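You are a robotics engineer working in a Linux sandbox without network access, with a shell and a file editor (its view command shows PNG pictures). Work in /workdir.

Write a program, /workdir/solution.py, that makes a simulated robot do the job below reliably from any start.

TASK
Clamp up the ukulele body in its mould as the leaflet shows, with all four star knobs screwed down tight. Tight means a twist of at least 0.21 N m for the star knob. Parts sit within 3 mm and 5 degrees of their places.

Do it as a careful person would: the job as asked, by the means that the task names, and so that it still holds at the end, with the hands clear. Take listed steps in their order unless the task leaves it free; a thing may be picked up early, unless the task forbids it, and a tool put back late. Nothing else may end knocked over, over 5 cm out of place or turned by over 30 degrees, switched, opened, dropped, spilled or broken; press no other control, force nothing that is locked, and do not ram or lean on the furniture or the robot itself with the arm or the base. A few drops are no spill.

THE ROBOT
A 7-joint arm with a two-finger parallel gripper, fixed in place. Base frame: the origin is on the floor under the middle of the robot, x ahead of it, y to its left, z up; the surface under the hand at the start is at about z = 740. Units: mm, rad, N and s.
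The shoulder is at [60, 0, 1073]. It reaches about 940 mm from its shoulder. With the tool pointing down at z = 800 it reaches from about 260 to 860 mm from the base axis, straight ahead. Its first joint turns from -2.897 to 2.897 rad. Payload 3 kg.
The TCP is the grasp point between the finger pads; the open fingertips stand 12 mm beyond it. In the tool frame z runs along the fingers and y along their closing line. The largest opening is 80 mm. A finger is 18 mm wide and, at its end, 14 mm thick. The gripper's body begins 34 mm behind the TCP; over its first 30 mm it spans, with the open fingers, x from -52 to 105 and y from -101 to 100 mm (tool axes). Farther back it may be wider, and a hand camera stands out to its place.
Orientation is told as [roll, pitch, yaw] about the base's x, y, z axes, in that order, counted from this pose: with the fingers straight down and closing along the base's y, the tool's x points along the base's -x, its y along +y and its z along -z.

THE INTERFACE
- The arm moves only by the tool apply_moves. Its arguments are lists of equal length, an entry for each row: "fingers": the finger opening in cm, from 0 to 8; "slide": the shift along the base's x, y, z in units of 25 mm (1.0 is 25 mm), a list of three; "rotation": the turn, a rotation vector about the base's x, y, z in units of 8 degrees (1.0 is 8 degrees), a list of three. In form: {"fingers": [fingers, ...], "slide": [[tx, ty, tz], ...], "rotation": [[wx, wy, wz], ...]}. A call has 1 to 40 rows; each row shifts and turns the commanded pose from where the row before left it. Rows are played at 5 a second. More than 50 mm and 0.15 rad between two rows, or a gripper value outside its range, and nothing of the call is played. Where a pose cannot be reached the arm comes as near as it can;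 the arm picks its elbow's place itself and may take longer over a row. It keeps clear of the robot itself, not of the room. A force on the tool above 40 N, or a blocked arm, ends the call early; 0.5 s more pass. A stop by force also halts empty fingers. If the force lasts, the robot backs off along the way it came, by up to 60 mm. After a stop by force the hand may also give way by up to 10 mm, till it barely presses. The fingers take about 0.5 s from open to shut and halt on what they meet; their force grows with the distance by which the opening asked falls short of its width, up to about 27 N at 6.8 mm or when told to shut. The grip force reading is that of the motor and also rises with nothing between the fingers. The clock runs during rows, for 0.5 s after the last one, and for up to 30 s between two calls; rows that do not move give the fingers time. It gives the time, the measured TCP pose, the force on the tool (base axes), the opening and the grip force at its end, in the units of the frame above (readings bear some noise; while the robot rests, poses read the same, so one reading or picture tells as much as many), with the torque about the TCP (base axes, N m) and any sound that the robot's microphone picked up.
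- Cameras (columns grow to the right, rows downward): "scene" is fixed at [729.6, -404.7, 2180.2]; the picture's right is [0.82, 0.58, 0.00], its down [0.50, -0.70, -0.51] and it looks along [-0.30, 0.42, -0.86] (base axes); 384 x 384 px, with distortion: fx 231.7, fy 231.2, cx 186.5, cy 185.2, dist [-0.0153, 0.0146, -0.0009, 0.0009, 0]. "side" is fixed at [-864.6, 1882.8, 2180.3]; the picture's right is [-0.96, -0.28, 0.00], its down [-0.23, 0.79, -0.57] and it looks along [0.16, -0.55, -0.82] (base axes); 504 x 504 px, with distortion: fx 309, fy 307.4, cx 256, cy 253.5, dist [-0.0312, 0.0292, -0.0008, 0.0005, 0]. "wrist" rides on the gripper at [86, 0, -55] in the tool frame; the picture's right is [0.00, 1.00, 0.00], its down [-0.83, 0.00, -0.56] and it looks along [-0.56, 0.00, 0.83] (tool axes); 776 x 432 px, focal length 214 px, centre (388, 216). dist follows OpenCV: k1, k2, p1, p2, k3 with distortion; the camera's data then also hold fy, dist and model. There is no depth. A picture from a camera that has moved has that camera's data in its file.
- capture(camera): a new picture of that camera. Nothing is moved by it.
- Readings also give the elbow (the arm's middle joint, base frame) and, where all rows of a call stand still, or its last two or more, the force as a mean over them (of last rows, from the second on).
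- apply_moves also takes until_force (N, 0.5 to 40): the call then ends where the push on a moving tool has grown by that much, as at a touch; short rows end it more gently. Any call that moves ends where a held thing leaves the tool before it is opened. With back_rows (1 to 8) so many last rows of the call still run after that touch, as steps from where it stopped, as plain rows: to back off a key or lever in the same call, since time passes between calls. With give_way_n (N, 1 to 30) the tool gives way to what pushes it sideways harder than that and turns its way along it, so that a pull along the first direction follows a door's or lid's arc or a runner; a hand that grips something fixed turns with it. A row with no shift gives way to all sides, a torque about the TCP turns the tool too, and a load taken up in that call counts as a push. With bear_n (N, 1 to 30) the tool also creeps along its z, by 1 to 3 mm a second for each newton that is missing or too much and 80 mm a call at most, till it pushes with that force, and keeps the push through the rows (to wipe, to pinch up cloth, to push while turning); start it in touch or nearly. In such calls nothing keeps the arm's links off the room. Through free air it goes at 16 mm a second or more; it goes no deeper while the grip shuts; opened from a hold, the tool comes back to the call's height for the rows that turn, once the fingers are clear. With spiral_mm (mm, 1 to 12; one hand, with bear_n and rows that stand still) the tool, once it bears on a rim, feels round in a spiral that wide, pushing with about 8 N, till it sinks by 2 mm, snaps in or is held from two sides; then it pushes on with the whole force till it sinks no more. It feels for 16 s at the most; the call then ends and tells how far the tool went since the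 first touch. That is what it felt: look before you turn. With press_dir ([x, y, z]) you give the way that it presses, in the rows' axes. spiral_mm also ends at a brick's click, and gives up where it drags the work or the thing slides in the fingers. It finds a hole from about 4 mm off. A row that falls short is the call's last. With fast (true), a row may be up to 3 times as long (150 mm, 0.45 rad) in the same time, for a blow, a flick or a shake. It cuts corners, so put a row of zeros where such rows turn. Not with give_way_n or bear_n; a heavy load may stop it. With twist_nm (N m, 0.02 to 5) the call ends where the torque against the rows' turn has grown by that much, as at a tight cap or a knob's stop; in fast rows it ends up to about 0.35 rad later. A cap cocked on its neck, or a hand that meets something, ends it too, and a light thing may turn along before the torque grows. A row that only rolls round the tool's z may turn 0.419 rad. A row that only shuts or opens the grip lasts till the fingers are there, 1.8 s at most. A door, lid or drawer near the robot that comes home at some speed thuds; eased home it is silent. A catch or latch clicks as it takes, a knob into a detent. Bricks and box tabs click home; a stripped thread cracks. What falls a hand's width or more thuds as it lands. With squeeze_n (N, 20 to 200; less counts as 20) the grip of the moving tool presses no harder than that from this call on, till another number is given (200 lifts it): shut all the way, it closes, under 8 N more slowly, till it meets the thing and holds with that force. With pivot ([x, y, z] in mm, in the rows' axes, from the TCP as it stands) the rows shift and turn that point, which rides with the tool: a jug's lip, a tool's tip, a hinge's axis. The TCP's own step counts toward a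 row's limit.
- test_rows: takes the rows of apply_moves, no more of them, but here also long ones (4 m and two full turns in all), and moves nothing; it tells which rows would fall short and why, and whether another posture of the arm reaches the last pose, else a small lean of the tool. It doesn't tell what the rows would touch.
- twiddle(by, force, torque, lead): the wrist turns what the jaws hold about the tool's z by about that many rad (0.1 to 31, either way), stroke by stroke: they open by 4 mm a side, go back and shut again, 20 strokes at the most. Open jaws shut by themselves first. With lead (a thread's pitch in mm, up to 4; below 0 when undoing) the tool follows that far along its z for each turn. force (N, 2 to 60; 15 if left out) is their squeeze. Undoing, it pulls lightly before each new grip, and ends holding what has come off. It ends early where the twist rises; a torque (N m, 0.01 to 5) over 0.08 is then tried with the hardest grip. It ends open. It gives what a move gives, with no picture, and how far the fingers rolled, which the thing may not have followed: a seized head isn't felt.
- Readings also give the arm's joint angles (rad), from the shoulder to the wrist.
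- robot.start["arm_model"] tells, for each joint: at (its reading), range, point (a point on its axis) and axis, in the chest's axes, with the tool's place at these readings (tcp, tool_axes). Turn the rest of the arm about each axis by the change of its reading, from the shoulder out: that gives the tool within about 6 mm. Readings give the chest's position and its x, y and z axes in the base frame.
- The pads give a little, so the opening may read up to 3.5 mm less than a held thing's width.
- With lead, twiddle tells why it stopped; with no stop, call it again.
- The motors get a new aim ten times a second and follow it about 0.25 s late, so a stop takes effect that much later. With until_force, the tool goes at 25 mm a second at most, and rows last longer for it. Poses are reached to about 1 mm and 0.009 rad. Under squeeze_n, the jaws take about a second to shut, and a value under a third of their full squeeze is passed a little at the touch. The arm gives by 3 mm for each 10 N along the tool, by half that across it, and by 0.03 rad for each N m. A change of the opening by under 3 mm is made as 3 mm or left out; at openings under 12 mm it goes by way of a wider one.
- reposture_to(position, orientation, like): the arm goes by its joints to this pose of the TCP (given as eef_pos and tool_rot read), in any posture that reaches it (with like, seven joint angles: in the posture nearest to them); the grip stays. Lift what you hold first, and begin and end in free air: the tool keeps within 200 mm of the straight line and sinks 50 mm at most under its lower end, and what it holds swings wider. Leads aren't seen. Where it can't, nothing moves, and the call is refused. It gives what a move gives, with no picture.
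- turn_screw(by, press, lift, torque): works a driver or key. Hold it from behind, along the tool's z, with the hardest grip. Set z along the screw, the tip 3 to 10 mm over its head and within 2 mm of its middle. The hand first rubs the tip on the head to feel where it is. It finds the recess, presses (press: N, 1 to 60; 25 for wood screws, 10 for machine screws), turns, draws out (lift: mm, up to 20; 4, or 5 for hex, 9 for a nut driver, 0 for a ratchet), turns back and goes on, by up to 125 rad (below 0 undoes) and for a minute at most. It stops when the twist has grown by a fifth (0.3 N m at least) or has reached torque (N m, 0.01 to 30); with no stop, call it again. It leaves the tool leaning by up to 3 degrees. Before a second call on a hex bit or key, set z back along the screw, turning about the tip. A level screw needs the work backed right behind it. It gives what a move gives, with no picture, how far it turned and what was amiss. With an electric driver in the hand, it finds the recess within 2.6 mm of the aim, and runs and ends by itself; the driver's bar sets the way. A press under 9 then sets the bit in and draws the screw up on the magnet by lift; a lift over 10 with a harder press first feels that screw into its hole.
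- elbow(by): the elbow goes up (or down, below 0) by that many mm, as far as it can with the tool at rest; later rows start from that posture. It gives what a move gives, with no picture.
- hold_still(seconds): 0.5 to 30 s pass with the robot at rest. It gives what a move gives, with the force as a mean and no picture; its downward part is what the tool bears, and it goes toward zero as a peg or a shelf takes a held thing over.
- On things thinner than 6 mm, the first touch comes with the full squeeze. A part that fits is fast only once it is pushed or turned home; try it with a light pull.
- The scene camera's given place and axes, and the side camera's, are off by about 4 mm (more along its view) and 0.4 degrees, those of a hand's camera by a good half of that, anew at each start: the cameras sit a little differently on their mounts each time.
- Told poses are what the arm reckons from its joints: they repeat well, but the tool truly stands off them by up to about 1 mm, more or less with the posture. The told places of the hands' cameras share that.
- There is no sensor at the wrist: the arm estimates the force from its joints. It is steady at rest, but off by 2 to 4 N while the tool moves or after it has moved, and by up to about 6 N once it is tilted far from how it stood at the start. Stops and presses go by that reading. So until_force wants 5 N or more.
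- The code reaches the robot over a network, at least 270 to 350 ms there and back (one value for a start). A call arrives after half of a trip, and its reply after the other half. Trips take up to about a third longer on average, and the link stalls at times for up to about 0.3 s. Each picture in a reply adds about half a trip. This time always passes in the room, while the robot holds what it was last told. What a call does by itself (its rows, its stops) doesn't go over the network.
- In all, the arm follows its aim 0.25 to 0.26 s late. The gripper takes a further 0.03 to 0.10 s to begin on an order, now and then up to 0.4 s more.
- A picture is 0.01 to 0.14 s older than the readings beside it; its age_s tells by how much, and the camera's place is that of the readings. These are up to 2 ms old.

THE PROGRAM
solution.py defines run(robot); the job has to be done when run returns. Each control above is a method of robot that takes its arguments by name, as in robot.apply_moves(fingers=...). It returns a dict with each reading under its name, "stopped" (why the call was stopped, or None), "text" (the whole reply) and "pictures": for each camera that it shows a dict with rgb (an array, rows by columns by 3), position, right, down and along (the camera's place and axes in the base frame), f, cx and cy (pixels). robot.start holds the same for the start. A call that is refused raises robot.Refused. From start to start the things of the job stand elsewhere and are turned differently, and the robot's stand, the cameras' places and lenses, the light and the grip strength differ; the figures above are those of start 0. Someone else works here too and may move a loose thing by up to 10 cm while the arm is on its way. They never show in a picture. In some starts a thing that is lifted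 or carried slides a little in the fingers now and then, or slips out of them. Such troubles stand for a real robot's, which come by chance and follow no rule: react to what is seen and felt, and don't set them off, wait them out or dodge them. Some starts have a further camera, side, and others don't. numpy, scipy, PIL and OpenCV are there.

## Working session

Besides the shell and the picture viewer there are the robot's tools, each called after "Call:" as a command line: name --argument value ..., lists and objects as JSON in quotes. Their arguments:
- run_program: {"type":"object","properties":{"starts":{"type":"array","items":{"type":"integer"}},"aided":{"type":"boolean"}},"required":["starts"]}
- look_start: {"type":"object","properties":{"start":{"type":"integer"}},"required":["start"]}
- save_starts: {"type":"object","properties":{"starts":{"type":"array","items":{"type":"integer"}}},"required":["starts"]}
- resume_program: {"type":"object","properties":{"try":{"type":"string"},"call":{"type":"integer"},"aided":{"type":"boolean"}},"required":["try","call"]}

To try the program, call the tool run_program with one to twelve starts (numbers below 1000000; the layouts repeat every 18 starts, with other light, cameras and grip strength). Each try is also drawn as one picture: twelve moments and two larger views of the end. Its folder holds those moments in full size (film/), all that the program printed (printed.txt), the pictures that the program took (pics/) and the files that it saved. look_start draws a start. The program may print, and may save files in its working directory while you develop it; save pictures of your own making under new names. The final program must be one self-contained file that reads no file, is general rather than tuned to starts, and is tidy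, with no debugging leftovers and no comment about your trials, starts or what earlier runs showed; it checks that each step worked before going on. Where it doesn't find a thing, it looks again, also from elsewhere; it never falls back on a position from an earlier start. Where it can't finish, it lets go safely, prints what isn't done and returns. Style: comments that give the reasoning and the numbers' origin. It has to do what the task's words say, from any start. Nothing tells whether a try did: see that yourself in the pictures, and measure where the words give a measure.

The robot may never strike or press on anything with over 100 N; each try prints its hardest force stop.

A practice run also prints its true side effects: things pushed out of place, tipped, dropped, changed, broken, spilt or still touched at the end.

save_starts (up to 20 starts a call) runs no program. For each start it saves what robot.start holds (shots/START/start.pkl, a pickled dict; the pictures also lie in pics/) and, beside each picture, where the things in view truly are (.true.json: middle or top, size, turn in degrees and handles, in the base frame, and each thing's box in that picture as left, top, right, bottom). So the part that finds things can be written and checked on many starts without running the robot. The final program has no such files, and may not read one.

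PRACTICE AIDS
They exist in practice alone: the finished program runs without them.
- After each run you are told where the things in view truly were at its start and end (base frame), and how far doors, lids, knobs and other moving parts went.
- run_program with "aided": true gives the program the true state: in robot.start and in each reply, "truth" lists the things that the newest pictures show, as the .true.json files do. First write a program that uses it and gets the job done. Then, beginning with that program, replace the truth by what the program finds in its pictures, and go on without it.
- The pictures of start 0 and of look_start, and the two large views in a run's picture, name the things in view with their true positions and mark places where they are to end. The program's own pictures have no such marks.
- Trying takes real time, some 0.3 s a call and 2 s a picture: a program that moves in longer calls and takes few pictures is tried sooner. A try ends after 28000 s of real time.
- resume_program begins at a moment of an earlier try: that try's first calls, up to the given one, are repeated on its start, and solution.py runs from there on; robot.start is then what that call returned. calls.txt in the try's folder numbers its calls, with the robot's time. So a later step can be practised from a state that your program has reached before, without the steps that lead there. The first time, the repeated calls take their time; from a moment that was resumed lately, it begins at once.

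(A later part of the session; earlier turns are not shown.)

```bash
cd /workdir; cat dev/g_cell.py dev/f_plan.py dev/f_find.py
```

```text
# ----------------------------------------------------------------------------
# The workplace: where things are, and looking at them
# ----------------------------------------------------------------------------
def missing_kinds(parts):
    """One part of each shape that has no known place, with the number of them."""
    missing = [part for part in parts if part.T is None]
    return [(part, sum(other.shape is part.shape for other in missing))
            for part in {id(part.shape): part for part in missing}.values()]


class Workplace:
    SURE = 0.72      # a true pose has over 0.8 of its edges borne out, a false one seldom over 0.7

    def __init__(self, robot):
        self.arm = Arm(robot)
        self.mould, self.rests = Thing("mould", MOULD, done=True), Thing("rests", RESTS, screen=[])
        # As a screen it is a little lower, so that it doesn't hide the foot of what stands on it.
        self.board = Thing("workboard", WORKBOARD, screen=[box(*BOARD_X, -BOARD_Y, BOARD_Y, BENCH, BOARD - 2)], done=True)
        self.leaflet = Thing("leaflet", LEAFLET)
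        self.parts = kit()
        self.load = None      # the part in the hand

    def things(self, without=()):
        return [t for t in [self.mould, self.board, self.rests, self.leaflet] + self.parts
                if t.T is not None and t is not self.load and t not in without]

    def space(self, *without):
        return Space(self.mould.T, self.things(without))

    def screens(self, view, thing):
        """The bodies that may hide a thing in a view."""
        bodies = [(t.screen, t.T) for t in self.things([thing])]
        if self.load not in (None, thing):
            bodies.append((self.load.shape, view.tool @ self.load.held))
        return bodies

    def lose(self, part, T):
        """Forgets a part's pose; it was at T last."""
        part.last_seen, part.T, self.load = T, None, None

    def travel(self, goal):
        if not self.arm.travel(goal, self.space(), self.load):
            raise Trouble("no clear way for the arm")

    def look_at(self, spot, distance, turn=0.0, pitch=0.3):
        """A picture of a spot, with the camera facing `turn` away from the arm's own direction or
        as near to that as the arm can; None if it can't. At a pitch of 0.6 the camera looks straight down."""
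        outwards = np.arctan2(spot[1], spot[0] - self.arm.chain.shoulder[0])
        space = self.space()
        for further, less, aside in itertools.product((1, 1.4, 2), (0, 0.3, 0.6), (0, -0.5, 0.5, -1)):
            R = rot(Z * (outwards + turn + aside * np.copysign(1, turn))) @ rot(Y * (pitch - less)) @ DOWN
            camera = pose(R=R) @ self.arm.mount.T
            goal = pose(spot - camera[:3, 3] - further * distance * camera[:3, 2], R)
            # The hand stays above any part that may stand there unseen.
            if goal[2, 3] > BOARD + 85 and space.hand_clear(goal, 80) > 12 and self.arm.travel(goal, space, self.load):
                return self.arm.look()

    def spot_mould(self):
        """Finds the mould roughly: in the first picture, else from high up on an arc over the bench."""
        arm, view = self.arm, self.arm.first_view
        for bearing in (0, 0.7, -0.7, 1.4, -1.4, None):
            T, share = find_mould(view)
            if share > self.SURE:
                return T
            if bearing is not None:
                arm.line(raised(arm.aim, max(0, 1130 - arm.aim[2, 3])))
                arm.line(flat(0, 0, 1130, bearing) @ pose((470, 0, 0), rot(Y * 0.25) @ DOWN), 35)
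                view = arm.look()
        raise Trouble("the mould isn't to be seen")

    def survey(self):
        """Finds the mould and the leaflet, and calibrates the camera on the mould."""
        self.mould.T = self.board.T = self.rests.T = self.spot_mould()
        # Till the leaflet is seen, it is taken to stand right behind the workboard.
        self.leaflet.T = self.mould.T @ flat(BOARD_X[1], 0, BENCH) @ LEAFLET_FRAME
        views = []
        for x, y, z, yaw, pitch in ((70, 0, 1010, 0, 0), (20, 0, 930, 0, 0.45), (0, 0, 930, 1.57, 0), (0, 0, 930, 2.8, 0),
                                    (0, 0, 930, -1.4, 0), (0, 0, 930, 0, -0.15)):
            goal = self.mould.T @ pose((x, y, z), rot(Z * yaw) @ rot(Y * pitch) @ DOWN)
            if self.arm.chain.posture(goal) is not None:
                self.travel(goal)
                views.append(self.arm.look())
        self.mould.T = self.board.T = self.rests.T = M = calibrate(views, MOULD, self.mould.T)
        say('mould', M[:3, 3], np.degrees(yaw_of(M)), borne_out(views, MOULD, M))  #DBG
        if borne_out(views, MOULD, M) < self.SURE:
            raise Trouble("the mould doesn't look as it should")
        # Parts with a rest are expected on it; each is looked at before it is taken.
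        for part in self.parts:
            part.T = None if part.home is None else M @ part.home
        found = find_leaflet([views[0], views[-1]], M, [(BAR, M @ place) for place in BAR_HOMES])
        self.leaflet.T = self.leaflet.T if found is None else found

    def take_stock(self):
        """Finds the loose parts. They are laid out in the leaflet's order, the blocks and the spreader
        near the braces and the knobs near the washers, so that is where the search begins."""
        knobs = [part for part in self.parts if part.shape is KNOB]
        others = [part for part in self.parts if part.home is None and part not in knobs]
        for parts, centres in ((others, [(220, -210), (220, -350)]), (knobs, [(-80, 410), (140, 420)])):
            centres = [carry(self.mould.T, (x, y, BOARD)) for x, y in centres]
            # A part that is still missing then may be hidden by another; it is hunted when its turn comes.
            for part in parts:
                part.last_seen = pose(np.mean(centres, 0))
            self.search(parts, centres, 150)

    def hunt(self, part):
        """Looks for a part where it was last, then ever farther from there over all the bench that is in reach."""
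        near = part.centre(part.last_seen) * [1, 1, 0]
        near[2] = RIM if np.linalg.norm(near - self.mould.T[:3, 3]) < 170 else BOARD
        spots = carry(self.mould.T, [(x, y, BOARD) for x in (-60, 100, 260) for y in range(-480, 481, 160)])
        for k, spot in enumerate([near, near] + sorted(spots, key=lambda spot: np.linalg.norm(spot - near))):
            say('hunt', part.name, k, carry(inv(self.mould.T), spot))  #DBG
            if k > 6: return  #DBG
            self.search([part], [spot], 125, twist=0.6 * (k % 2))
            if part.T is not None:
                return

    def finder(self, centres, distance, looks):
        self.arm.fingers = 80
        views = [self.look_at(centre, distance, turn, pitch) for centre in centres for turn, pitch in looks]
        return Finder([view for view in views if view], self.things(), self.space())

    def search(self, parts, centres, radius, twist=0.0):
        """Gives a place to those of the parts that are seen within a radius of the centres."""
        looks = ((twist, 0.3), (twist + 0.9, 0.2), (twist - 0.9, 0.2)) if len(centres) == 1 else ((0.5, 0.3), (-0.5, 0.1))
        far = self.finder(centres, 210, looks)
        if not far.views:
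            return
        guesses = [(*guess, part) for part, count in missing_kinds(parts)
                   for place in far.places(part, centres, radius, count + 2) for guess in far.poses(part, place, False)]
        self.assign(parts, guesses + [(*far.rate(part, part.last_seen), part) for part in parts if part.T is None], 0.8)
        # What is left unexplained is looked at from close by.
        tried = []
        while missing_kinds(parts) and len(tried) < len(parts) + 2:
            far = Finder(far.views, self.things(), self.space())
            lists = [far.oddities(centres, radius, 4)] + [far.places(part, centres, radius, 3) for part, _ in missing_kinds(parts)]
            place = next((place for places in itertools.zip_longest(*lists) for place in places
                          if place is not None and all(np.linalg.norm(place - other) > 20 for other in tried)), None)
            if place is None:
                return
            tried.append(place)
            say('closer look', carry(inv(self.mould.T), place))  #DBG
            near = self.finder([place], 150, ((twist + 0.7, 0.45), (twist - 0.7, 0.15)))
            for leaning in (False, True) if near.views else ():
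                if self.assign(parts, [(*guess, part) for part, _ in missing_kinds(parts)
                                       for guess in near.poses(part, place, leaning)], self.SURE if leaning else 0.82):
                    break

    def assign(self, parts, guesses, least):
        """Takes the guesses (rating, pose, a part of that kind) best first. Tells if any was taken."""
        say('guesses', [(g[2].name[:4], round(float(g[0]), 2)) for g in sorted(guesses, key=lambda guess: -guess[0])[:8]])  #DBG
        taken = False
        for rating, T, kind in sorted(guesses, key=lambda guess: -guess[0]):
            part = next((part for part in parts if part.shape is kind.shape and part.T is None), None)
            if part and rating > least and self.vacant(part, T):
                part.T, taken = self.settled(part, T), True
                say('found', part.name, rating, self.tell(part))  #DBG
        return taken

    def vacant(self, part, T):
        centres = [other.centre() for other in self.parts if other.T is not None and other.radius < 60]
        return self.space(part).sunk(part, T) < 5 and all(np.linalg.norm(part.centre(T) - c) > 12 for c in centres)

    def settled(self, part, T):
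        """Pictures tell height and slant least well: a part that nearly lies flat does so exactly."""
        ups = np.array([twin[:3, :3] @ up for twin in part.twins for up in part.ups]) @ T[:3, :3].T
        up = ups[ups[:, 2].argmax()]
        level = nudged(T, np.r_[0, 0, 0, np.cross(up, Z)])
        points = carry(level, part.skin)
        above = np.min(points[:, 2] - self.space().level(points))
        return raised(level, -above) if up[2] > np.cos(deg(4.5)) and abs(above) < 3 else T

    def free_spot(self, part):
        """A place on the workboard with room all round, easy to reach: where the sides stood, if it is clear."""
        spots = carry(self.mould.T, [(x, y, BOARD) for x in range(-80, 81, 20) for y in range(-350, -219, 20)])
        cloud = self.space(part).cloud
        room = cdist(spots[:, :2], cloud[cloud[:, 2] > BOARD + 2, :2]).min(1)
        reach = np.linalg.norm((spots - self.arm.chain.shoulder)[:, :2], axis=1)
        return spots[np.argmax(np.minimum(room, 120) - 0.2 * np.abs(reach - 500))]

    def tell(self, part):  #DBG
        T = inv(self.mould.T) @ part.T  #DBG
        return f"at {part.centre(T).round(1)} up {T[2, :3].round(2)} x {T[:3, 0].round(2)}"  #DBG


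# ----------------------------------------------------------------------------
# Planning how a part gets to its seat
# ----------------------------------------------------------------------------
def backed(tool, by):
    return shifted(tool, -by * tool[:3, 2])


class Move:
    """Takes a part, seen as lying at `start`, with a grip and brings it to `end`."""

    def __init__(self, cost, grip, start, end):
        self.cost, self.grip, self.start, self.end = cost, grip, start, end


class Planner:
    """A part that lies badly is first set down in one of the `staged` poses and taken anew: leaning the
    hand one way to take it and the other way to set it down turns it over by up to a right angle."""
    HOVER = 50.0      # the hand closes in on a part from this far
    DROP = 2.5        # where the hand can't get lower, a part may be let go this far above a free spot

    def __init__(self, chain, space, part, seat, staged):
        self.chain, self.space, self.part, self.seat, self.staged = chain, space, part, seat, staged
        self.known = {}

    def slant_cost(self, tools):
        """Beyond 57 degrees, or 40 about its own x, the hand's body would be on the bench. Leaning out
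        of the arm's plane takes much turning of the wrist."""
        down, rolled = -tools[..., 2, 2], np.abs(tools[..., 2, 1])
        aside = np.abs(np.sum(tools[..., :3, 2] * unit(np.cross(Z, tools[..., :3, 3] - self.chain.shoulder)), -1))
        fine = (down > 0.54) & (rolled < 0.65) & (self.chain.slack(tools) > 2)
        return np.where(fine, 2 * (1 - down) + 2 * rolled + 0.5 * aside, np.inf)

    def room_cost(self, tool, opening):
        """Grows as the hand nears things and the joints their ends; infinite where it won't do."""
        clear = self.space.hand_clear(tool, opening)
        q = self.chain.posture(tool) if clear > 0.8 else None
        if q is None or self.chain.posture(backed(tool, self.HOVER)) is None:
            return np.inf
        clear = min([clear, self.space.balls_clear(self.chain.balls(q)) - 5]
                    + [self.space.hand_clear(backed(tool, by), opening) for by in (12, 28, self.HOVER)])
        joints = 0.3 / max(q[3] - 0.3, 0.1) + 0.1 / self.chain.fold_left(q) + 0.2 / self.chain.roll_left(q) + 0.5 * abs(q[4])
        return 3 / clear + joints if clear > 0.8 else np.inf

    def easiest(self, poses, costs, tool, opening):
        """The cheapest of the first three poses of the part at which the hand can be with this grip."""
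        found = []
        if costs.min() < np.inf:      # the bench alone rules out most poses, and is quickly tested
            costs = np.where(self.space.over_ground(poses @ tool, hand_boxes(opening)) > 0.8, costs, np.inf)
        for k in np.argsort(costs):
            if np.isinf(costs[k]) or len(found) == 3:
                break
            cost = costs[k] + self.room_cost(poses[k] @ tool, opening)
            found += [(cost, poses[k])] if cost < np.inf else []
        return min(found, key=lambda f: f[0], default=(np.inf, None))

    def resting(self, tool, opening):
        """Where to put the part down with the tool at this pose in its frame, or None."""
        ends = np.vstack([S @ self.part.twins for S in self.staged])
        for drop in (self.DROP, 3 * self.DROP, 8 * self.DROP):
            poses = pose(drop * Z) @ ends
            end = self.easiest(poses, self.slant_cost(poses @ tool) + 3 * (np.abs(ends[:, 2, 2]) < 0.9), tool, opening)[1]
            if end is not None:
                return raised(end, -drop)

    def arrivals(self, stops):
        """The grips and the end poses for the first move of a way with that many stops, the least cost
        of each pair of them, and a store for the best end of each grip."""
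        if stops not in self.known:
            grips, ends = self.part.grips, [(self.seat, 0.0)]
            if stops:
                onward = [(S, self.way(S, stops - 1, 2)) for S in self.staged]
                grips, ends = self.part.holds, [(raised(S, self.DROP), move.cost) for S, move in onward if move]
            later = np.repeat([cost for _, cost in ends], len(self.part.twins))
            ends = np.reshape([S @ self.part.twins for S, _ in ends], (-1, 4, 4))
            self.known[stops] = grips, ends, np.array([self.slant_cost(ends @ grip.T) + later for grip in grips]), {}
        return self.known[stops]

    def way(self, T, stops, enough=10):
        """The first move of a way from T to the seat with that many stops, or None."""
        grips, ends, leaving, best = self.arrivals(stops)
        starts, found = T @ self.part.twins, []
        taking = self.slant_cost(starts @ np.array([grip.T for grip in grips])[:, None])
        least = [grip.cost for grip in grips] + taking.min(1) + leaving.min(1, initial=np.inf)
        for k in np.argsort(least)[:np.sum(least < np.inf)]:
            if k not in best:
                best[k] = self.easiest(ends, leaving[k], grips[k].T, grips[k].after)
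            more, end = best[k]
            if end is not None:
                cost, start = self.easiest(starts, taking[k], grips[k].T, grips[k].before)
                if start is not None:
                    found.append(Move(grips[k].cost + cost + more, grips[k], start, raised(end, -self.DROP * (stops > 0))))
            if len(found) == enough:
                break
        return min(found, key=lambda move: move.cost, default=None)

    def takeable(self, T):
        """Whether any proper grip gets at the part."""
        starts = T @ self.part.twins
        return any(self.easiest(starts, self.slant_cost(starts @ grip.T), grip.T, grip.before)[1] is not None
                   for grip in self.part.holds)

    def leaning(self, point):
        """The hand at a point, leaning out from the robot as it must far out or next to the leaflet."""
        bearing = np.arctan2(point[1], point[0] - self.chain.shoulder[0])
        leans = [rot(Z * bearing) @ rot(deg([aside, -out, 0])) for out in (0, 8, 15, 22, 30, 38, 46)
                 for aside in (0, -12, 12, -24, 24, -36, 36)]
        return np.array([pose(point, lean @ rot(Z * deg(spin)) @ DOWN) for lean in leans for spin in range(0, 360, 10)])

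    def askew_grip(self, T, cloud, tool):
        """What comes between the pads with the hand at `tool`, as a grip; None if too little does."""
        part, local = self.part, inv(T) @ tool
        # The pads have to meet two faces that the jaws can span, within the angle at which they hold by friction.
        skew = np.arccos(min(1, np.max(np.abs(local[:3, 1]) * (part.high - part.low < 60))))
        if skew > deg(40):
            return None
        x, y, z = carry(inv(tool), cloud).T
        passed, under = (np.abs(x) < 11) & (z < 14), (np.abs(x) < 8) & (np.abs(z - 3) < 8)
        if not under.any() or z[passed].min() < -25 or np.ptp(y[passed]) > 68:
            return None
        cells = len(np.unique(np.round(x[under] / 3) + 10 * np.round(z[under] / 3)))      # 36 fill a pad
        at = local[:3, 3] + local[:3, 1] * (y[passed].min() + y[passed].max()) / 2
        cost = 40 / cells + 4 * skew + np.linalg.norm(at - part.middle) / 20
        return Grip(at, local[:3, 1], np.ptp(y[passed]), local[:3, 2], cost, True) if cells > 7 else None

    def anyhow(self, T):
        """A move that fetches a part which no proper grip gets at, or None."""
        part, options = self.part, []
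        cloud = carry(T, np.vstack([prism.skin(2.5) for prism in part.shape]))
        along = np.arange(-36, 37, 12)
        along = along[np.abs(along) < part.radius - 12, None] * np.eye(3)[np.argmax(part.high - part.low)]
        for point, back in itertools.product(carry(T, part.middle + along), (0, 6, 12, 20)):
            tools = self.leaning(point)
            tools[:, :3, 3] -= back * tools[:, :3, 2]
            tools[:, 2, 3] += np.maximum(0, 2 - self.space.over_ground(tools, hand_boxes(40)))
            grips = [self.askew_grip(T, cloud, tool) for tool in tools[self.slant_cost(tools) < np.inf]]
            options += [(grip.cost + self.slant_cost(T @ grip.T), grip) for grip in grips if grip]
        found = []
        for cost, grip in sorted(options, key=lambda option: option[0]):
            cost += self.room_cost(T @ grip.T, grip.before) if cost < np.inf else 0
            end = self.resting(grip.T, grip.after) if cost < np.inf else None
            found += [Move(cost, grip, T, end)] if end is not None else []
            if len(found) == 25:
                break
        return min(found, key=lambda move: move.cost, default=None)


# ----------------------------------------------------------------------------
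# Finding things whose place isn't known
# ----------------------------------------------------------------------------
def find_leaflet(views, mould, others):
    """Tries places behind the workboard for the one where the card's front is paler (bluer) just
    within its border than just outside it. Returns the fitted pose, or None."""
    up = unit([139, 0, 262])
    flank = np.linspace(10, 200, 8)[:, None] * up
    border = np.vstack([np.linspace(-200, 200, 16)[:, None] * Y, flank + 210 * Y, flank - 210 * Y]) + 2.5 * Z
    inwards = np.repeat([up, -Y, Y], [16, 8, 8], 0)
    spots = np.array([(x, y, BENCH) for x in range(190, 440, 6) for y in range(-220, 260, 8)])
    masks = [view.clear_of(view.hand() + others) for view in views]
    best, found = 0.25, None
    for yaw in deg(np.arange(-30, 31, 2)):
        total, count = 0, 0
        for view, mask in zip(views, masks):
            inner, outer = (view.project(carry(mould, spots[:, None] + (border + by * inwards) @ rot(Z * yaw).T))
                            for by in (5, -7))
            seen = lookup(mask, inner) * lookup(mask, outer)
            step = lookup(view.image[..., 2], inner) - lookup(view.image[..., 2], outer)
            total, count = total + np.sum(np.tanh(step / 60) * seen, 1), count + seen.sum(1)
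        score = total / (count + 15)
        if score.max() > best:
            best, found = score.max(), mould @ flat(*spots[score.argmax()], yaw) @ LEAFLET_FRAME
    if found is not None:
        return fit(views, LEAFLET, found, [10, 10, 0.3, 0, 0, 0.05], others, spacing=8)[0]


def find_mould(view):
    """The mould's likeliest pose in one picture, and how well the picture bears it out."""
    spots = np.mgrid[-100:900:12, -800:800:12, 0:1].reshape(3, -1).T.astype(float)
    stances = [flat(0, 0, 0, yaw) for yaw in deg(np.arange(0, 360, 6))]
    guesses = sweep([Grain(view)], MOULD[:1], stances, spots, 12, 12)
    # The two ends look alike from afar, so each guess is tried the other way round too.
    return max((fit([view], MOULD, T @ twin, [20, 20, 5, 0, 0, 0.1], reaches=(10, 8, 5, 3, 2), spacing=5)
                for T in guesses for twin in turns(2)), key=lambda found: found[1], default=(None, 0))


def all_ups(count=60):
    """Directions spread evenly over the sphere, some 26 degrees apart."""
    z, angle = np.linspace(-1, 1, count), 2.4 * np.arange(count)
    return np.c_[np.sqrt(1 - z * z) * np.cos(angle), np.sqrt(1 - z * z) * np.sin(angle), z]


class Finder:
    """Looks for parts in a set of views, among the things that are known."""

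    def __init__(self, views, known, space):
        self.views, self.space = views, space
        self.others = [(thing.screen, thing.T) for thing in known]
        floor, standing = ([(t.shape, t.T) for t in known if t.done == done] for done in (True, False))
        self.grains = [Grain(view, standing, floor) for view in views]

    def spots(self, centres, radius, cell):
        """Places to lie on, a cell apart within a radius of the centres: on the bench, and at each level of the
        work in the mould. Those that most views don't see are left out."""
        xy = np.array(centres)[:, :2]
        (x0, y0), (x1, y1) = xy.min(0) - radius, xy.max(0) + radius + 1
        spots = np.mgrid[x0:x1:cell, y0:y1:cell, 0:1].reshape(3, -1).T
        spots = spots[cdist(spots[:, :2], xy).min(1) <= radius]
        on_mould = np.all(np.abs(carry(self.space.to_mould, spots)[:, :2]) < MOULD[0].high[:2], 1)
        spots = np.vstack([(spots + self.space.level(spots)[:, None] * Z)[~on_mould]]
                          + [spots[on_mould] + z * Z for z in (FLOOR, RIM, SIDE_TOP + 1, BAR_TOP)])
        return spots[2 * sum(~hidden_by(self.others, spots + 15 * Z, view.eye) for view in self.views) >= len(self.views)]

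    def places(self, part, centres, radius, most):
        """The likeliest places of a part that lies flat, by a coarse sweep."""
        cell, places = np.clip(part.radius / 8, 4, 6.5), []
        stances = part.stances(part.ups, 1.7 * cell / part.radius)
        for T in sweep(self.grains, part.shape, stances, self.spots(centres, radius, cell), cell, 8 * most):
            if all(np.linalg.norm(part.centre(T) - place) > 20 for place in places):
                places.append(part.centre(T))
        return places[:most]

    def oddities(self, centres, radius, most):
        """The places where most looks like an unknown thing, whatever its shape and slant."""
        points, places = self.spots(centres, radius, 5) + 12 * Z, []
        if len(points):
            corners, shown = np.sum([grain.corners(points, 10) for grain in self.grains], 0)
            score = corners / (shown + 1)
            while len(places) < most and score.max() > 0.12:      # bare bench stays under that
                places.append(points[score.argmax()])
                score[np.linalg.norm(points - places[-1], axis=1) < 30] = 0
        return places

    def poses(self, part, place, leaning):
        """(rating, pose) of a part near a place: lying flat, or leaning any way and perhaps on top of something."""
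        cell = np.clip(part.radius / 20, 2.5, 5) * (1.4 if leaning else 1)
        spots, step = self.spots([place], 8 * cell, cell), 1.7 * cell / part.radius
        if leaning:
            spots, stances = np.vstack([spots, spots + cell * Z]), part.stances(all_ups(), max(step, deg(15)))
        else:
            stances = part.stances(part.ups, step)
        return [self.rate(part, T) for T in sweep(self.grains, part.shape, stances, spots, cell, 8 if leaning else 4)]

    def rate(self, part, T):
        """Fits a guess. What is sunk into the bench or stuck in another thing is an illusion."""
        T, share = fit(self.views, part.shape, T, [4, 4, 4, 0.15, 0.15, 0.15], self.others,
                       (5, 3, 2, 1.5) if part.radius < 45 else (8, 5, 3, 2, 1.5), max(1.5, part.radius / 25))
        return share - 0.05 * max(0, self.space.sunk(part, T) - 2), T
```

```bash
cd /workdir; cat dev/e_arm.py dev/a_head.py
```

```text
# ----------------------------------------------------------------------------
# The arm: what it reaches, what it would touch, and how it is moved
# ----------------------------------------------------------------------------
class Trouble(Exception):
    """A step didn't go as meant."""


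class Dropped(Trouble):
    """The part has left the fingers."""


class Missing(Trouble):
    """A part is nowhere to be seen, or can't be taken where it is; trying again won't help."""


class Chain:
    """The arm's joints, from robot.start["arm_model"]."""

    def __init__(self, start):
        model = start["arm_model"]
        chest = pose(start["chest position"], np.array(start["chest axes"]).T)
        self.rest, self.range = np.array(model["at"]), np.array(model["range"])
        self.point = carry(chest, model["point"])
        self.axis = unit(model["axis"]) @ chest[:3, :3].T
        self.tool = chest @ pose(model["tcp"], squared(np.array(model["tool_axes"]).T))
        self.twist = np.zeros((7, 4, 4))
        self.twist[:, :3] = [np.c_[np.cross(np.eye(3), a), np.cross(p, a)] for p, a in zip(self.point, self.axis)]
        self.shoulder, elbow, wrist = self.point[[0, 3, 5]]
        self.span = np.linalg.norm(elbow - self.shoulder) + np.linalg.norm(wrist - elbow)
        self.wrist = carry(inv(self.tool), wrist)

    def slack(self, tools):
        """How far the arm is from full stretch at these poses. The wrist stands off the tool's axis,
        on whichever side the shoulder is."""
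        x, y, z = np.einsum("...ij,...i->j...", tools[..., :3, :3], self.shoulder - tools[..., :3, 3])
        return self.span - np.hypot(z - self.wrist[2], np.hypot(x, y) - np.hypot(*self.wrist[:2]))

    def forward(self, q):
        """The tool's pose, and each joint's point and axis."""
        turn = (q - self.rest)[:, None, None]
        links = np.eye(4) + np.sin(turn) * self.twist + (1 - np.cos(turn)) * (self.twist @ self.twist)
        for k in range(1, 7):
            links[k] = links[k - 1] @ links[k]
        points, axes = (links[:, :3, :3] @ np.dstack([self.point, self.axis])).transpose(2, 0, 1)
        return links[6] @ self.tool, points + links[:, :3, 3], axes

    def solve(self, T, q, lift=0.0):
        """Joint angles near q that reach T, or None. `lift` draws the elbow up on the way. A joint at
        its stop is left out, which near the base swings the elbow aside, as the robot does too.
        The last joint's stops are left to the caller."""
        low, high = np.vstack([self.range[:6] + [0.02, -0.02], [-np.inf, np.inf]]).T
        damping, elbow = 50 * np.eye(6), np.eye(7)[2]
        for _ in range(50):
            tool, points, axes = self.forward(q)
            error = gap(tool, T) * [1, 1, 1, 200, 200, 200]      # a rad counts as 200 mm
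            if error @ error < 0.25:
                return q
            J, free = np.vstack([np.cross(axes, tool[:3, 3] - points).T, 200 * axes.T]), np.ones(7)
            for _ in range(2):
                inverse = (J * free).T @ np.linalg.inv((J * free) @ J.T + damping)
                step = inverse @ error - lift * free.min() * q[2] * (elbow - inverse[2] @ J)
                free = free * ~((q <= low) & (step < 0) | (q >= high) & (step > 0))
                if free.all():
                    break
            q = np.clip(q + step / max(1, np.abs(step).max() / 0.4), low, high)

    def roll_left(self, q):
        """How far the last joint is from its nearer stop."""
        return min(q[6] - self.range[6, 0], self.range[6, 1] - q[6])

    def fold_left(self, q):
        """How far the elbow is from being folded up to its stop."""
        return self.range[3, 1] - q[3]

    def posture(self, T):
        """The elbow-up posture for T, or None. Where the elbow has to swing aside it may go either way, so
        both must do, and not by over 1.25 rad. The last joint keeps some play for an elbow that strays."""
        if self.slack(T) < 0:
            return None
        bearing = np.arctan2(T[1, 3], T[0, 3] - self.shoulder[0])
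        for swing in (0.3, -0.3):
            q = np.array([bearing - swing, 0.4, swing, 1.8, 0, 0.94, 0])
            q[6] = rotvec(self.forward(q)[0][:3, :3].T @ T[:3, :3])[2]
            q = self.solve(T, q, lift=0.5)
            if q is None:
                return None
            q[6] = self.range[6].mean() + wrap(q[6] - self.range[6].mean())
            if self.roll_left(q) < 0.25 or self.fold_left(q) < 0.03 and abs(q[2]) > 1.25:
                return None
            if self.fold_left(q) > 0.1:
                break
        return q

    def balls(self, q):
        """Wrist and forearm as balls (x, y, z, radius); the forearm bulges along the wrist's axis."""
        _, points, axes = self.forward(q)
        back = unit(points[3] - points[5])
        return np.array([np.r_[points[5] + along * back + aside * axes[5], radius] for along, aside, radius in
                         ((0, 0, 60), (0, 65, 55), (0, -65, 55), (80, 50, 55), (80, -50, 55), (170, 0, 75), (270, 0, 70))])


def hand_boxes(opening):
    """The hand as rounded boxes (x0, x1, y0, y1, z0, z1, radius) in the tool's frame."""
    half = opening / 2
    finger = [(9, 14, -6, 12), (10, 22, -17, -6), (10.5, 28, -34, -17)]      # half width, thickness, z0, z1
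    return np.array([(-x, x, half, half + y, z0, z1, 0) for x, y, z0, z1 in finger]
                    + [(-x, x, -half - y, -half, z0, z1, 0) for x, y, z0, z1 in finger]
                    + [(-19, 19, -96, 96, -58, -39, 5), (-26, 26, -97, 97, -100, -62, 7),      # body
                       (-52, 0, -20, 20, -85, -45, 0), (21, 89, 0, 0, -63, -63, 17),           # its lug, the camera
                       (-30, 30, -40, 40, -130, -130, 35), (0, 0, 0, 0, -215, -150, 52)])      # flange, last joint


class Space:
    """What stands around, for telling how near the robot comes to it."""
    ROOMY = 20.0      # larger clearances aren't told apart

    def __init__(self, mould, things):
        self.to_mould = inv(mould)
        self.cloud = np.vstack([np.zeros((0, 3))] + [carry(t.T, t.skin) for t in things])
        self.columns = np.vstack([self.cloud.T, np.ones(len(self.cloud))]).astype(np.float32, order="C")

    def level(self, points):
        """The height of the workboard or the bench under each point."""
        x, y, _ = carry(self.to_mould, points).T
        return np.where((x > BOARD_X[0]) & (x < BOARD_X[1]) & (np.abs(y) < BOARD_Y), BOARD, BENCH)

    def ground(self, points):
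        """The bench beyond the work isn't surveyed, so it is taken to be piled with things: low ones
        at the two ends, tall ones along the wall."""
        x, y, _ = carry(self.to_mould, points).T
        return self.level(points) + np.max([70 * (y < -550), 20 * (y > 610), 80 * (x > 440), 220 * (x > 540)], 0)

    def sunk(self, thing, T):
        """How deep a thing at T would stick in the bench, or the other things in its first prism."""
        points, prism = carry(T, thing.skin), thing.shape[0]
        local = carry(inv(T), self.cloud)
        local = local[np.all((local > prism.low) & (local < prism.high), 1)]
        local = local[prism.covers(local[:, :2])]
        depth = np.minimum(local - prism.low, prism.high - local).min(1)
        # A point just over the workboard's edge may belong to a thing that leans on it.
        under = np.min([self.level(points + step) for step in 2.5 * np.vstack([np.eye(3)[:2], -np.eye(3)[:2]])], 0)
        return max(np.max(under - points[:, 2]), 2 * depth.max(initial=0))

    def over_ground(self, poses, boxes):
        """How far the boxes stay above the ground, for each of these poses."""
        corners = np.where(CORNERS[:, None], boxes[:, 0:6:2], boxes[:, 1:6:2]).reshape(-1, 3)
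        points = (corners @ poses[:, :3, :3].transpose(0, 2, 1) + poses[:, None, :3, 3]).reshape(-1, 3)
        return np.min((points[:, 2] - self.ground(points)).reshape(len(poses), -1) - np.tile(boxes[:, 6], 8), 1)

    def boxes_clear(self, T, boxes):
        low, high, radius = boxes[:, 0:6:2], boxes[:, 1:6:2], boxes[:, 6]
        clear = self.over_ground(T[None], boxes)[0]
        if clear < 0:
            return clear
        local = inv(T)[:3].astype(np.float32) @ self.columns
        reach = radius[:, None] + self.ROOMY
        a, b = np.float32([(low - reach).min(0), (high + reach).max(0)])[..., None]
        local = local[:, np.all((local > a) & (local < b), 0)].T
        out = np.maximum(np.maximum(low - local[:, None], local[:, None] - high), 0)
        return min(clear, np.min(np.sqrt(np.einsum("ijk,ijk->ij", out, out)) - radius, initial=self.ROOMY))

    def balls_clear(self, balls):
        under = balls[:, 2] - balls[:, 3]
        high = self.cloud[self.columns[2] > under.min() - self.ROOMY]
        away = cdist(high, balls[:, :3]) - balls[:, 3]
        return min(np.min(under - self.ground(balls[:, :3])), np.min(away, initial=self.ROOMY))

    def hand_clear(self, tool, opening):
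        return self.boxes_clear(tool, hand_boxes(opening))

    def thing_clear(self, thing, T):
        return self.boxes_clear(T, np.r_[np.c_[thing.low, thing.high].ravel(), 0][None])


def between(A, B, pace=35.0, spin=0.0):
    """Poses from A (left out) to B, a row apart. The turn about the vertical is made apart from
    the rest, so that a `spin` of a whole turn can send it the other way round."""
    turn = B[:3, :3] @ A[:3, :3].T
    yaw = np.arctan2(turn[1, 0] - turn[0, 1], turn[0, 0] + turn[1, 1])
    lean, way = rotvec(rot(-Z * yaw) @ turn), B[:3, 3] - A[:3, 3]
    yaw -= spin * np.sign(yaw)
    rows = int(max(np.linalg.norm(way), 250 * (abs(yaw) + np.linalg.norm(lean))) / pace) + 1
    return [pose(A[:3, 3] + t * way, rot(Z * yaw * t) @ rot(lean * t) @ A[:3, :3])
            for t in np.arange(1, rows + 1) / rows]


class Arm:
    def __init__(self, robot):
        self.robot, self.chain = robot, Chain(robot.start)
        self.note(robot.start)
        self.aim, self.fingers = self.tool, 80.0      # what the robot was last told
        picture = robot.start["pictures"]["wrist"]
        self.mount = Mount(picture, self.tool)
        self.first_view = View(picture, self.tool, self.opening, self.mount)

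    def note(self, reply):
        self.tool = pose(reply["eef_pos"], Rotation.from_euler("xyz", reply["tool_rot"]).as_matrix() @ DOWN)
        self.joints, self.force = np.array(reply["joint angles"]), np.array(reply["force"])
        self.opening, self.reply = reply["opening"], reply

    def rest(self):
        """Waits for the arm to settle: the wrist still turns a little after a move's reply."""
        self.note(self.robot.hold_still(seconds=0.5))

    def look(self):
        self.rest()
        return View(self.robot.capture(camera="wrist")["pictures"]["wrist"], self.tool, self.opening, self.mount)

    def play(self, poses, **options):
        """Goes through the poses, a row each. Returns why the robot stopped short, if it did."""
        for first in range(0, len(poses), 40):
            rows = poses[first:first + 40]
            steps = np.array([gap(A, B) for A, B in zip([self.aim] + rows, rows)])
            self.note(self.robot.apply_moves(fingers=[self.fingers / 10] * len(rows), slide=(steps[:, :3] / 25).tolist(),
                                             rotation=(steps[:, 3:] / deg(8)).tolist(), **options))
            self.aim = rows[-1]
            if self.reply["stopped"]:
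                return self.halted()

    def halted(self):
        """Why the last call was stopped, if it was. The robot's aim is then where it stands."""
        stopped = self.reply["stopped"]
        if stopped:
            self.aim = self.tool
            if "left the tool" in stopped:
                raise Dropped("a part slipped from the fingers")
        return stopped

    def glide(self, poses):
        """Moves through free air."""
        self.landed(self.play(poses + poses[-1:] * 2))

    def landed(self, stopped):
        off, turned = apart(self.aim, self.tool)
        # A landing has a lasting error of up to 1.5 mm and a chance one of 0.3 mm. Later steps
        # are counted from where the arm truly got, less some of the chance.
        self.aim = nudged(self.aim, gap(self.aim, self.tool) * (1 if off > 0.8 or turned > 0.006 else 0.6))
        if stopped or off > 6 or turned > 0.05:
            raise Trouble(stopped or "the arm didn't get where it was sent")

    def line(self, goal, pace=20.0):
        self.glide(between(self.aim, goal, pace))

    def creep(self, goal, pace=3.0):
        """Moves till it touches something: 8 N is twice the error of the force reading."""
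        return self.play(between(self.aim, goal, pace), until_force=8)

    def set_fingers(self, opening):
        self.fingers = opening
        self.play([self.aim])

    def follows(self, poses, q, needed, space, load):
        """The posture after following the poses from q, if each is in reach and as clear as needed."""
        for T, least in zip(poses, np.broadcast_to(needed, len(poses))):
            q = self.chain.solve(T, q)
            if q is None or self.chain.roll_left(q) < 0.03 or self.clearance(T, q, space, load) < least:
                return None
        return q

    def clearance(self, T, q, space, load):
        return min(space.hand_clear(T, max(self.opening, self.fingers)), space.balls_clear(self.chain.balls(q)),
                   space.thing_clear(load, T @ load.held) if load else space.ROOMY)

    def routes(self, goal, end, space, load):
        """Ways to the goal, lowest first, that go straight up, across and straight down: the rows up, the
        posture after them, the two ends of the way across, the rows down and the clearance that these need."""
        start = self.aim
        at_start, at_goal = self.clearance(start, self.joints, space, load), self.clearance(goal, end, space, load)
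        for least, rise in itertools.product((6, 0.5), (0, 25, 55, 90, 140, 210)):
            A, B = (raised(T, max(start[2, 3], goal[2, 3]) + rise - T[2, 3]) for T in (start, goal))
            up = between(start, A)
            q = self.follows(up, self.joints, min(least, at_start - 1), space, load)
            if q is not None:
                yield up, q, B, between(B, goal), min(least, at_goal - 1)

    def by_rows(self, goal, end, space, load, inwards):
        """Rows to the goal, with the way across clear by 12 mm and bowed towards the robot by `inwards`,
        and the posture that they end in."""
        for (up, q, B, down, needed), spin in itertools.product(self.routes(goal, end, space, load), (0, 2 * np.pi)):
            across = between(up[-1], B, spin=spin)
            bow = inwards * np.sin(np.pi * np.arange(1, len(across) + 1) / len(across))
            across = [shifted(T, -by * unit(T[:3, 3] * [1, 1, 0])) for T, by in zip(across, bow)]
            across = [T for a, b in zip(up[-1:] + across, across) for T in between(a, b, 40)]
            last = self.follows(across + down, q, [12] * (len(across) - 1) + [needed] * (len(down) + 1), space, load)
            if last is not None:
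                return up + across + down, last
        return None, None

    def by_joints(self, goal, end, space, load):
        """Goes to the goal, across by the joints, if that way is clear. Tells whether it was."""
        for up, q, B, down, needed in self.routes(goal, end, space, load):
            over = self.follows(between(goal, B), end, needed, space, load)
            if over is None:
                continue
            postures = np.linspace(q, over, int(np.abs(over - q).max() / 0.06) + 2)
            way = [self.chain.forward(posture)[0] for posture in postures]
            # The robot would seek a way of its own if this one strayed by 200 mm or sank by 50.
            points = np.array([T[:3, 3] for T in way])
            strays = cdist(points, np.linspace(points[0], points[-1], 30)).min(1).max()
            if (strays < 150 and points[:, 2].min() > B[2, 3] - 35
                    and all(self.clearance(T, posture, space, load) > 15 for T, posture in zip(way, postures))):
                say('  hop', q, over, strays)  #DBG
                self.glide(up)
                try:
                    self.note(self.robot.reposture_to(position=B[:3, 3].tolist(), like=over.tolist(),
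                                                      orientation=Rotation.from_matrix(B[:3, :3] @ DOWN).as_euler("xyz").tolist()))
                except self.robot.Refused as refusal:
                    say('  REFUSED', refusal)  #DBG
                    return False
                say('  hopped', self.joints - over, gap(B, self.tool) * DEG)  #DBG
                self.aim = B
                self.landed(self.halted())
                self.glide(down)
                return True
        return False

    def travel(self, goal, space, load=None):
        """Goes to the goal by a clear way, and tells whether there was one. In rows the robot picks its own
        elbow and wrist, which wind up from move to move. Where they would end far from the posture that
        the plans expect, or can't follow, it goes by its joints."""
        end = self.chain.posture(goal)
        if end is None:
            return False
        rows, last = self.by_rows(goal, end, space, load, 0)
        if (rows is None or np.abs(last - end).max() > 0.7) and self.by_joints(goal, end, space, load):
            return True
        # A bow leads round the leaflet, or round the robot's own base.
        for inwards in (0, 130, -80):
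            rows, _ = self.by_rows(goal, end, space, load, inwards)
            if rows:
                self.glide(rows)
                return True
        return False
import functools
import itertools

import cv2
import numpy as np
from scipy.interpolate import CubicSpline
from scipy.spatial.distance import cdist
from scipy.spatial.transform import Rotation

# ----------------------------------------------------------------------------
# Poses: 4 x 4 matrices, mm and rad
# ----------------------------------------------------------------------------
X, Y, Z = np.eye(3)
DOWN = np.diag([-1.0, 1.0, -1.0])       # the tool's axes when tool_rot reads zero
CORNERS = np.array(list(itertools.product((False, True), repeat=3)))
deg = np.radians


def unit(v):
    v = np.asarray(v, float)
    return v / np.maximum(np.linalg.norm(v, axis=-1, keepdims=True), 1e-12)


def rot(vector):
    return Rotation.from_rotvec(vector).as_matrix()


def rotvec(R):
    axis, cosine = np.array([R[2, 1] - R[1, 2], R[0, 2] - R[2, 0], R[1, 0] - R[0, 1]]) / 2, (R.trace() - 1) / 2
    sine = np.sqrt(axis @ axis) + 1e-15
    # The short cut saves much time in planning, but loses its digits near half a turn.
    return axis * np.arctan2(sine, cosine) / sine if cosine > -0.9 else Rotation.from_matrix(R).as_rotvec()


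def squared(axes):
    """The rotation nearest to three rounded axes."""
    u, _, vt = np.linalg.svd(axes)
    return u @ vt


def pose(p=(0, 0, 0), R=None):
    T = np.eye(4)
    T[:3, 3] = p
    if R is not None:
        T[:3, :3] = R
    return T


def flat(x, y, z, yaw=0.0):
    return pose((x, y, z), rot(Z * yaw))


def inv(T):
    return pose(-T[:3, :3].T @ T[:3, 3], T[:3, :3].T)


def carry(T, points):
    return np.asarray(points, float) @ T[:3, :3].T + T[:3, 3]


def shifted(T, by):
    return pose(T[:3, 3] + by, T[:3, :3])


def raised(T, by):
    return shifted(T, Z * by)


def nudged(T, step):
    """T after a shift step[:3] and a turn step[3:] about its own origin."""
    return pose(T[:3, 3] + step[:3], rot(step[3:]) @ T[:3, :3])


def gap(A, B):
    """The step that takes pose A to pose B."""
    return np.concatenate([B[:3, 3] - A[:3, 3], rotvec(B[:3, :3] @ A[:3, :3].T)])


def apart(A, B):
    """Distance and angle between two poses."""
    step = gap(A, B)
    return np.linalg.norm(step[:3]), np.linalg.norm(step[3:])


def yaw_of(T):
    return np.arctan2(T[1, 0], T[0, 0])


def wrap(angle):
    return (angle + np.pi) % (2 * np.pi) - np.pi
```

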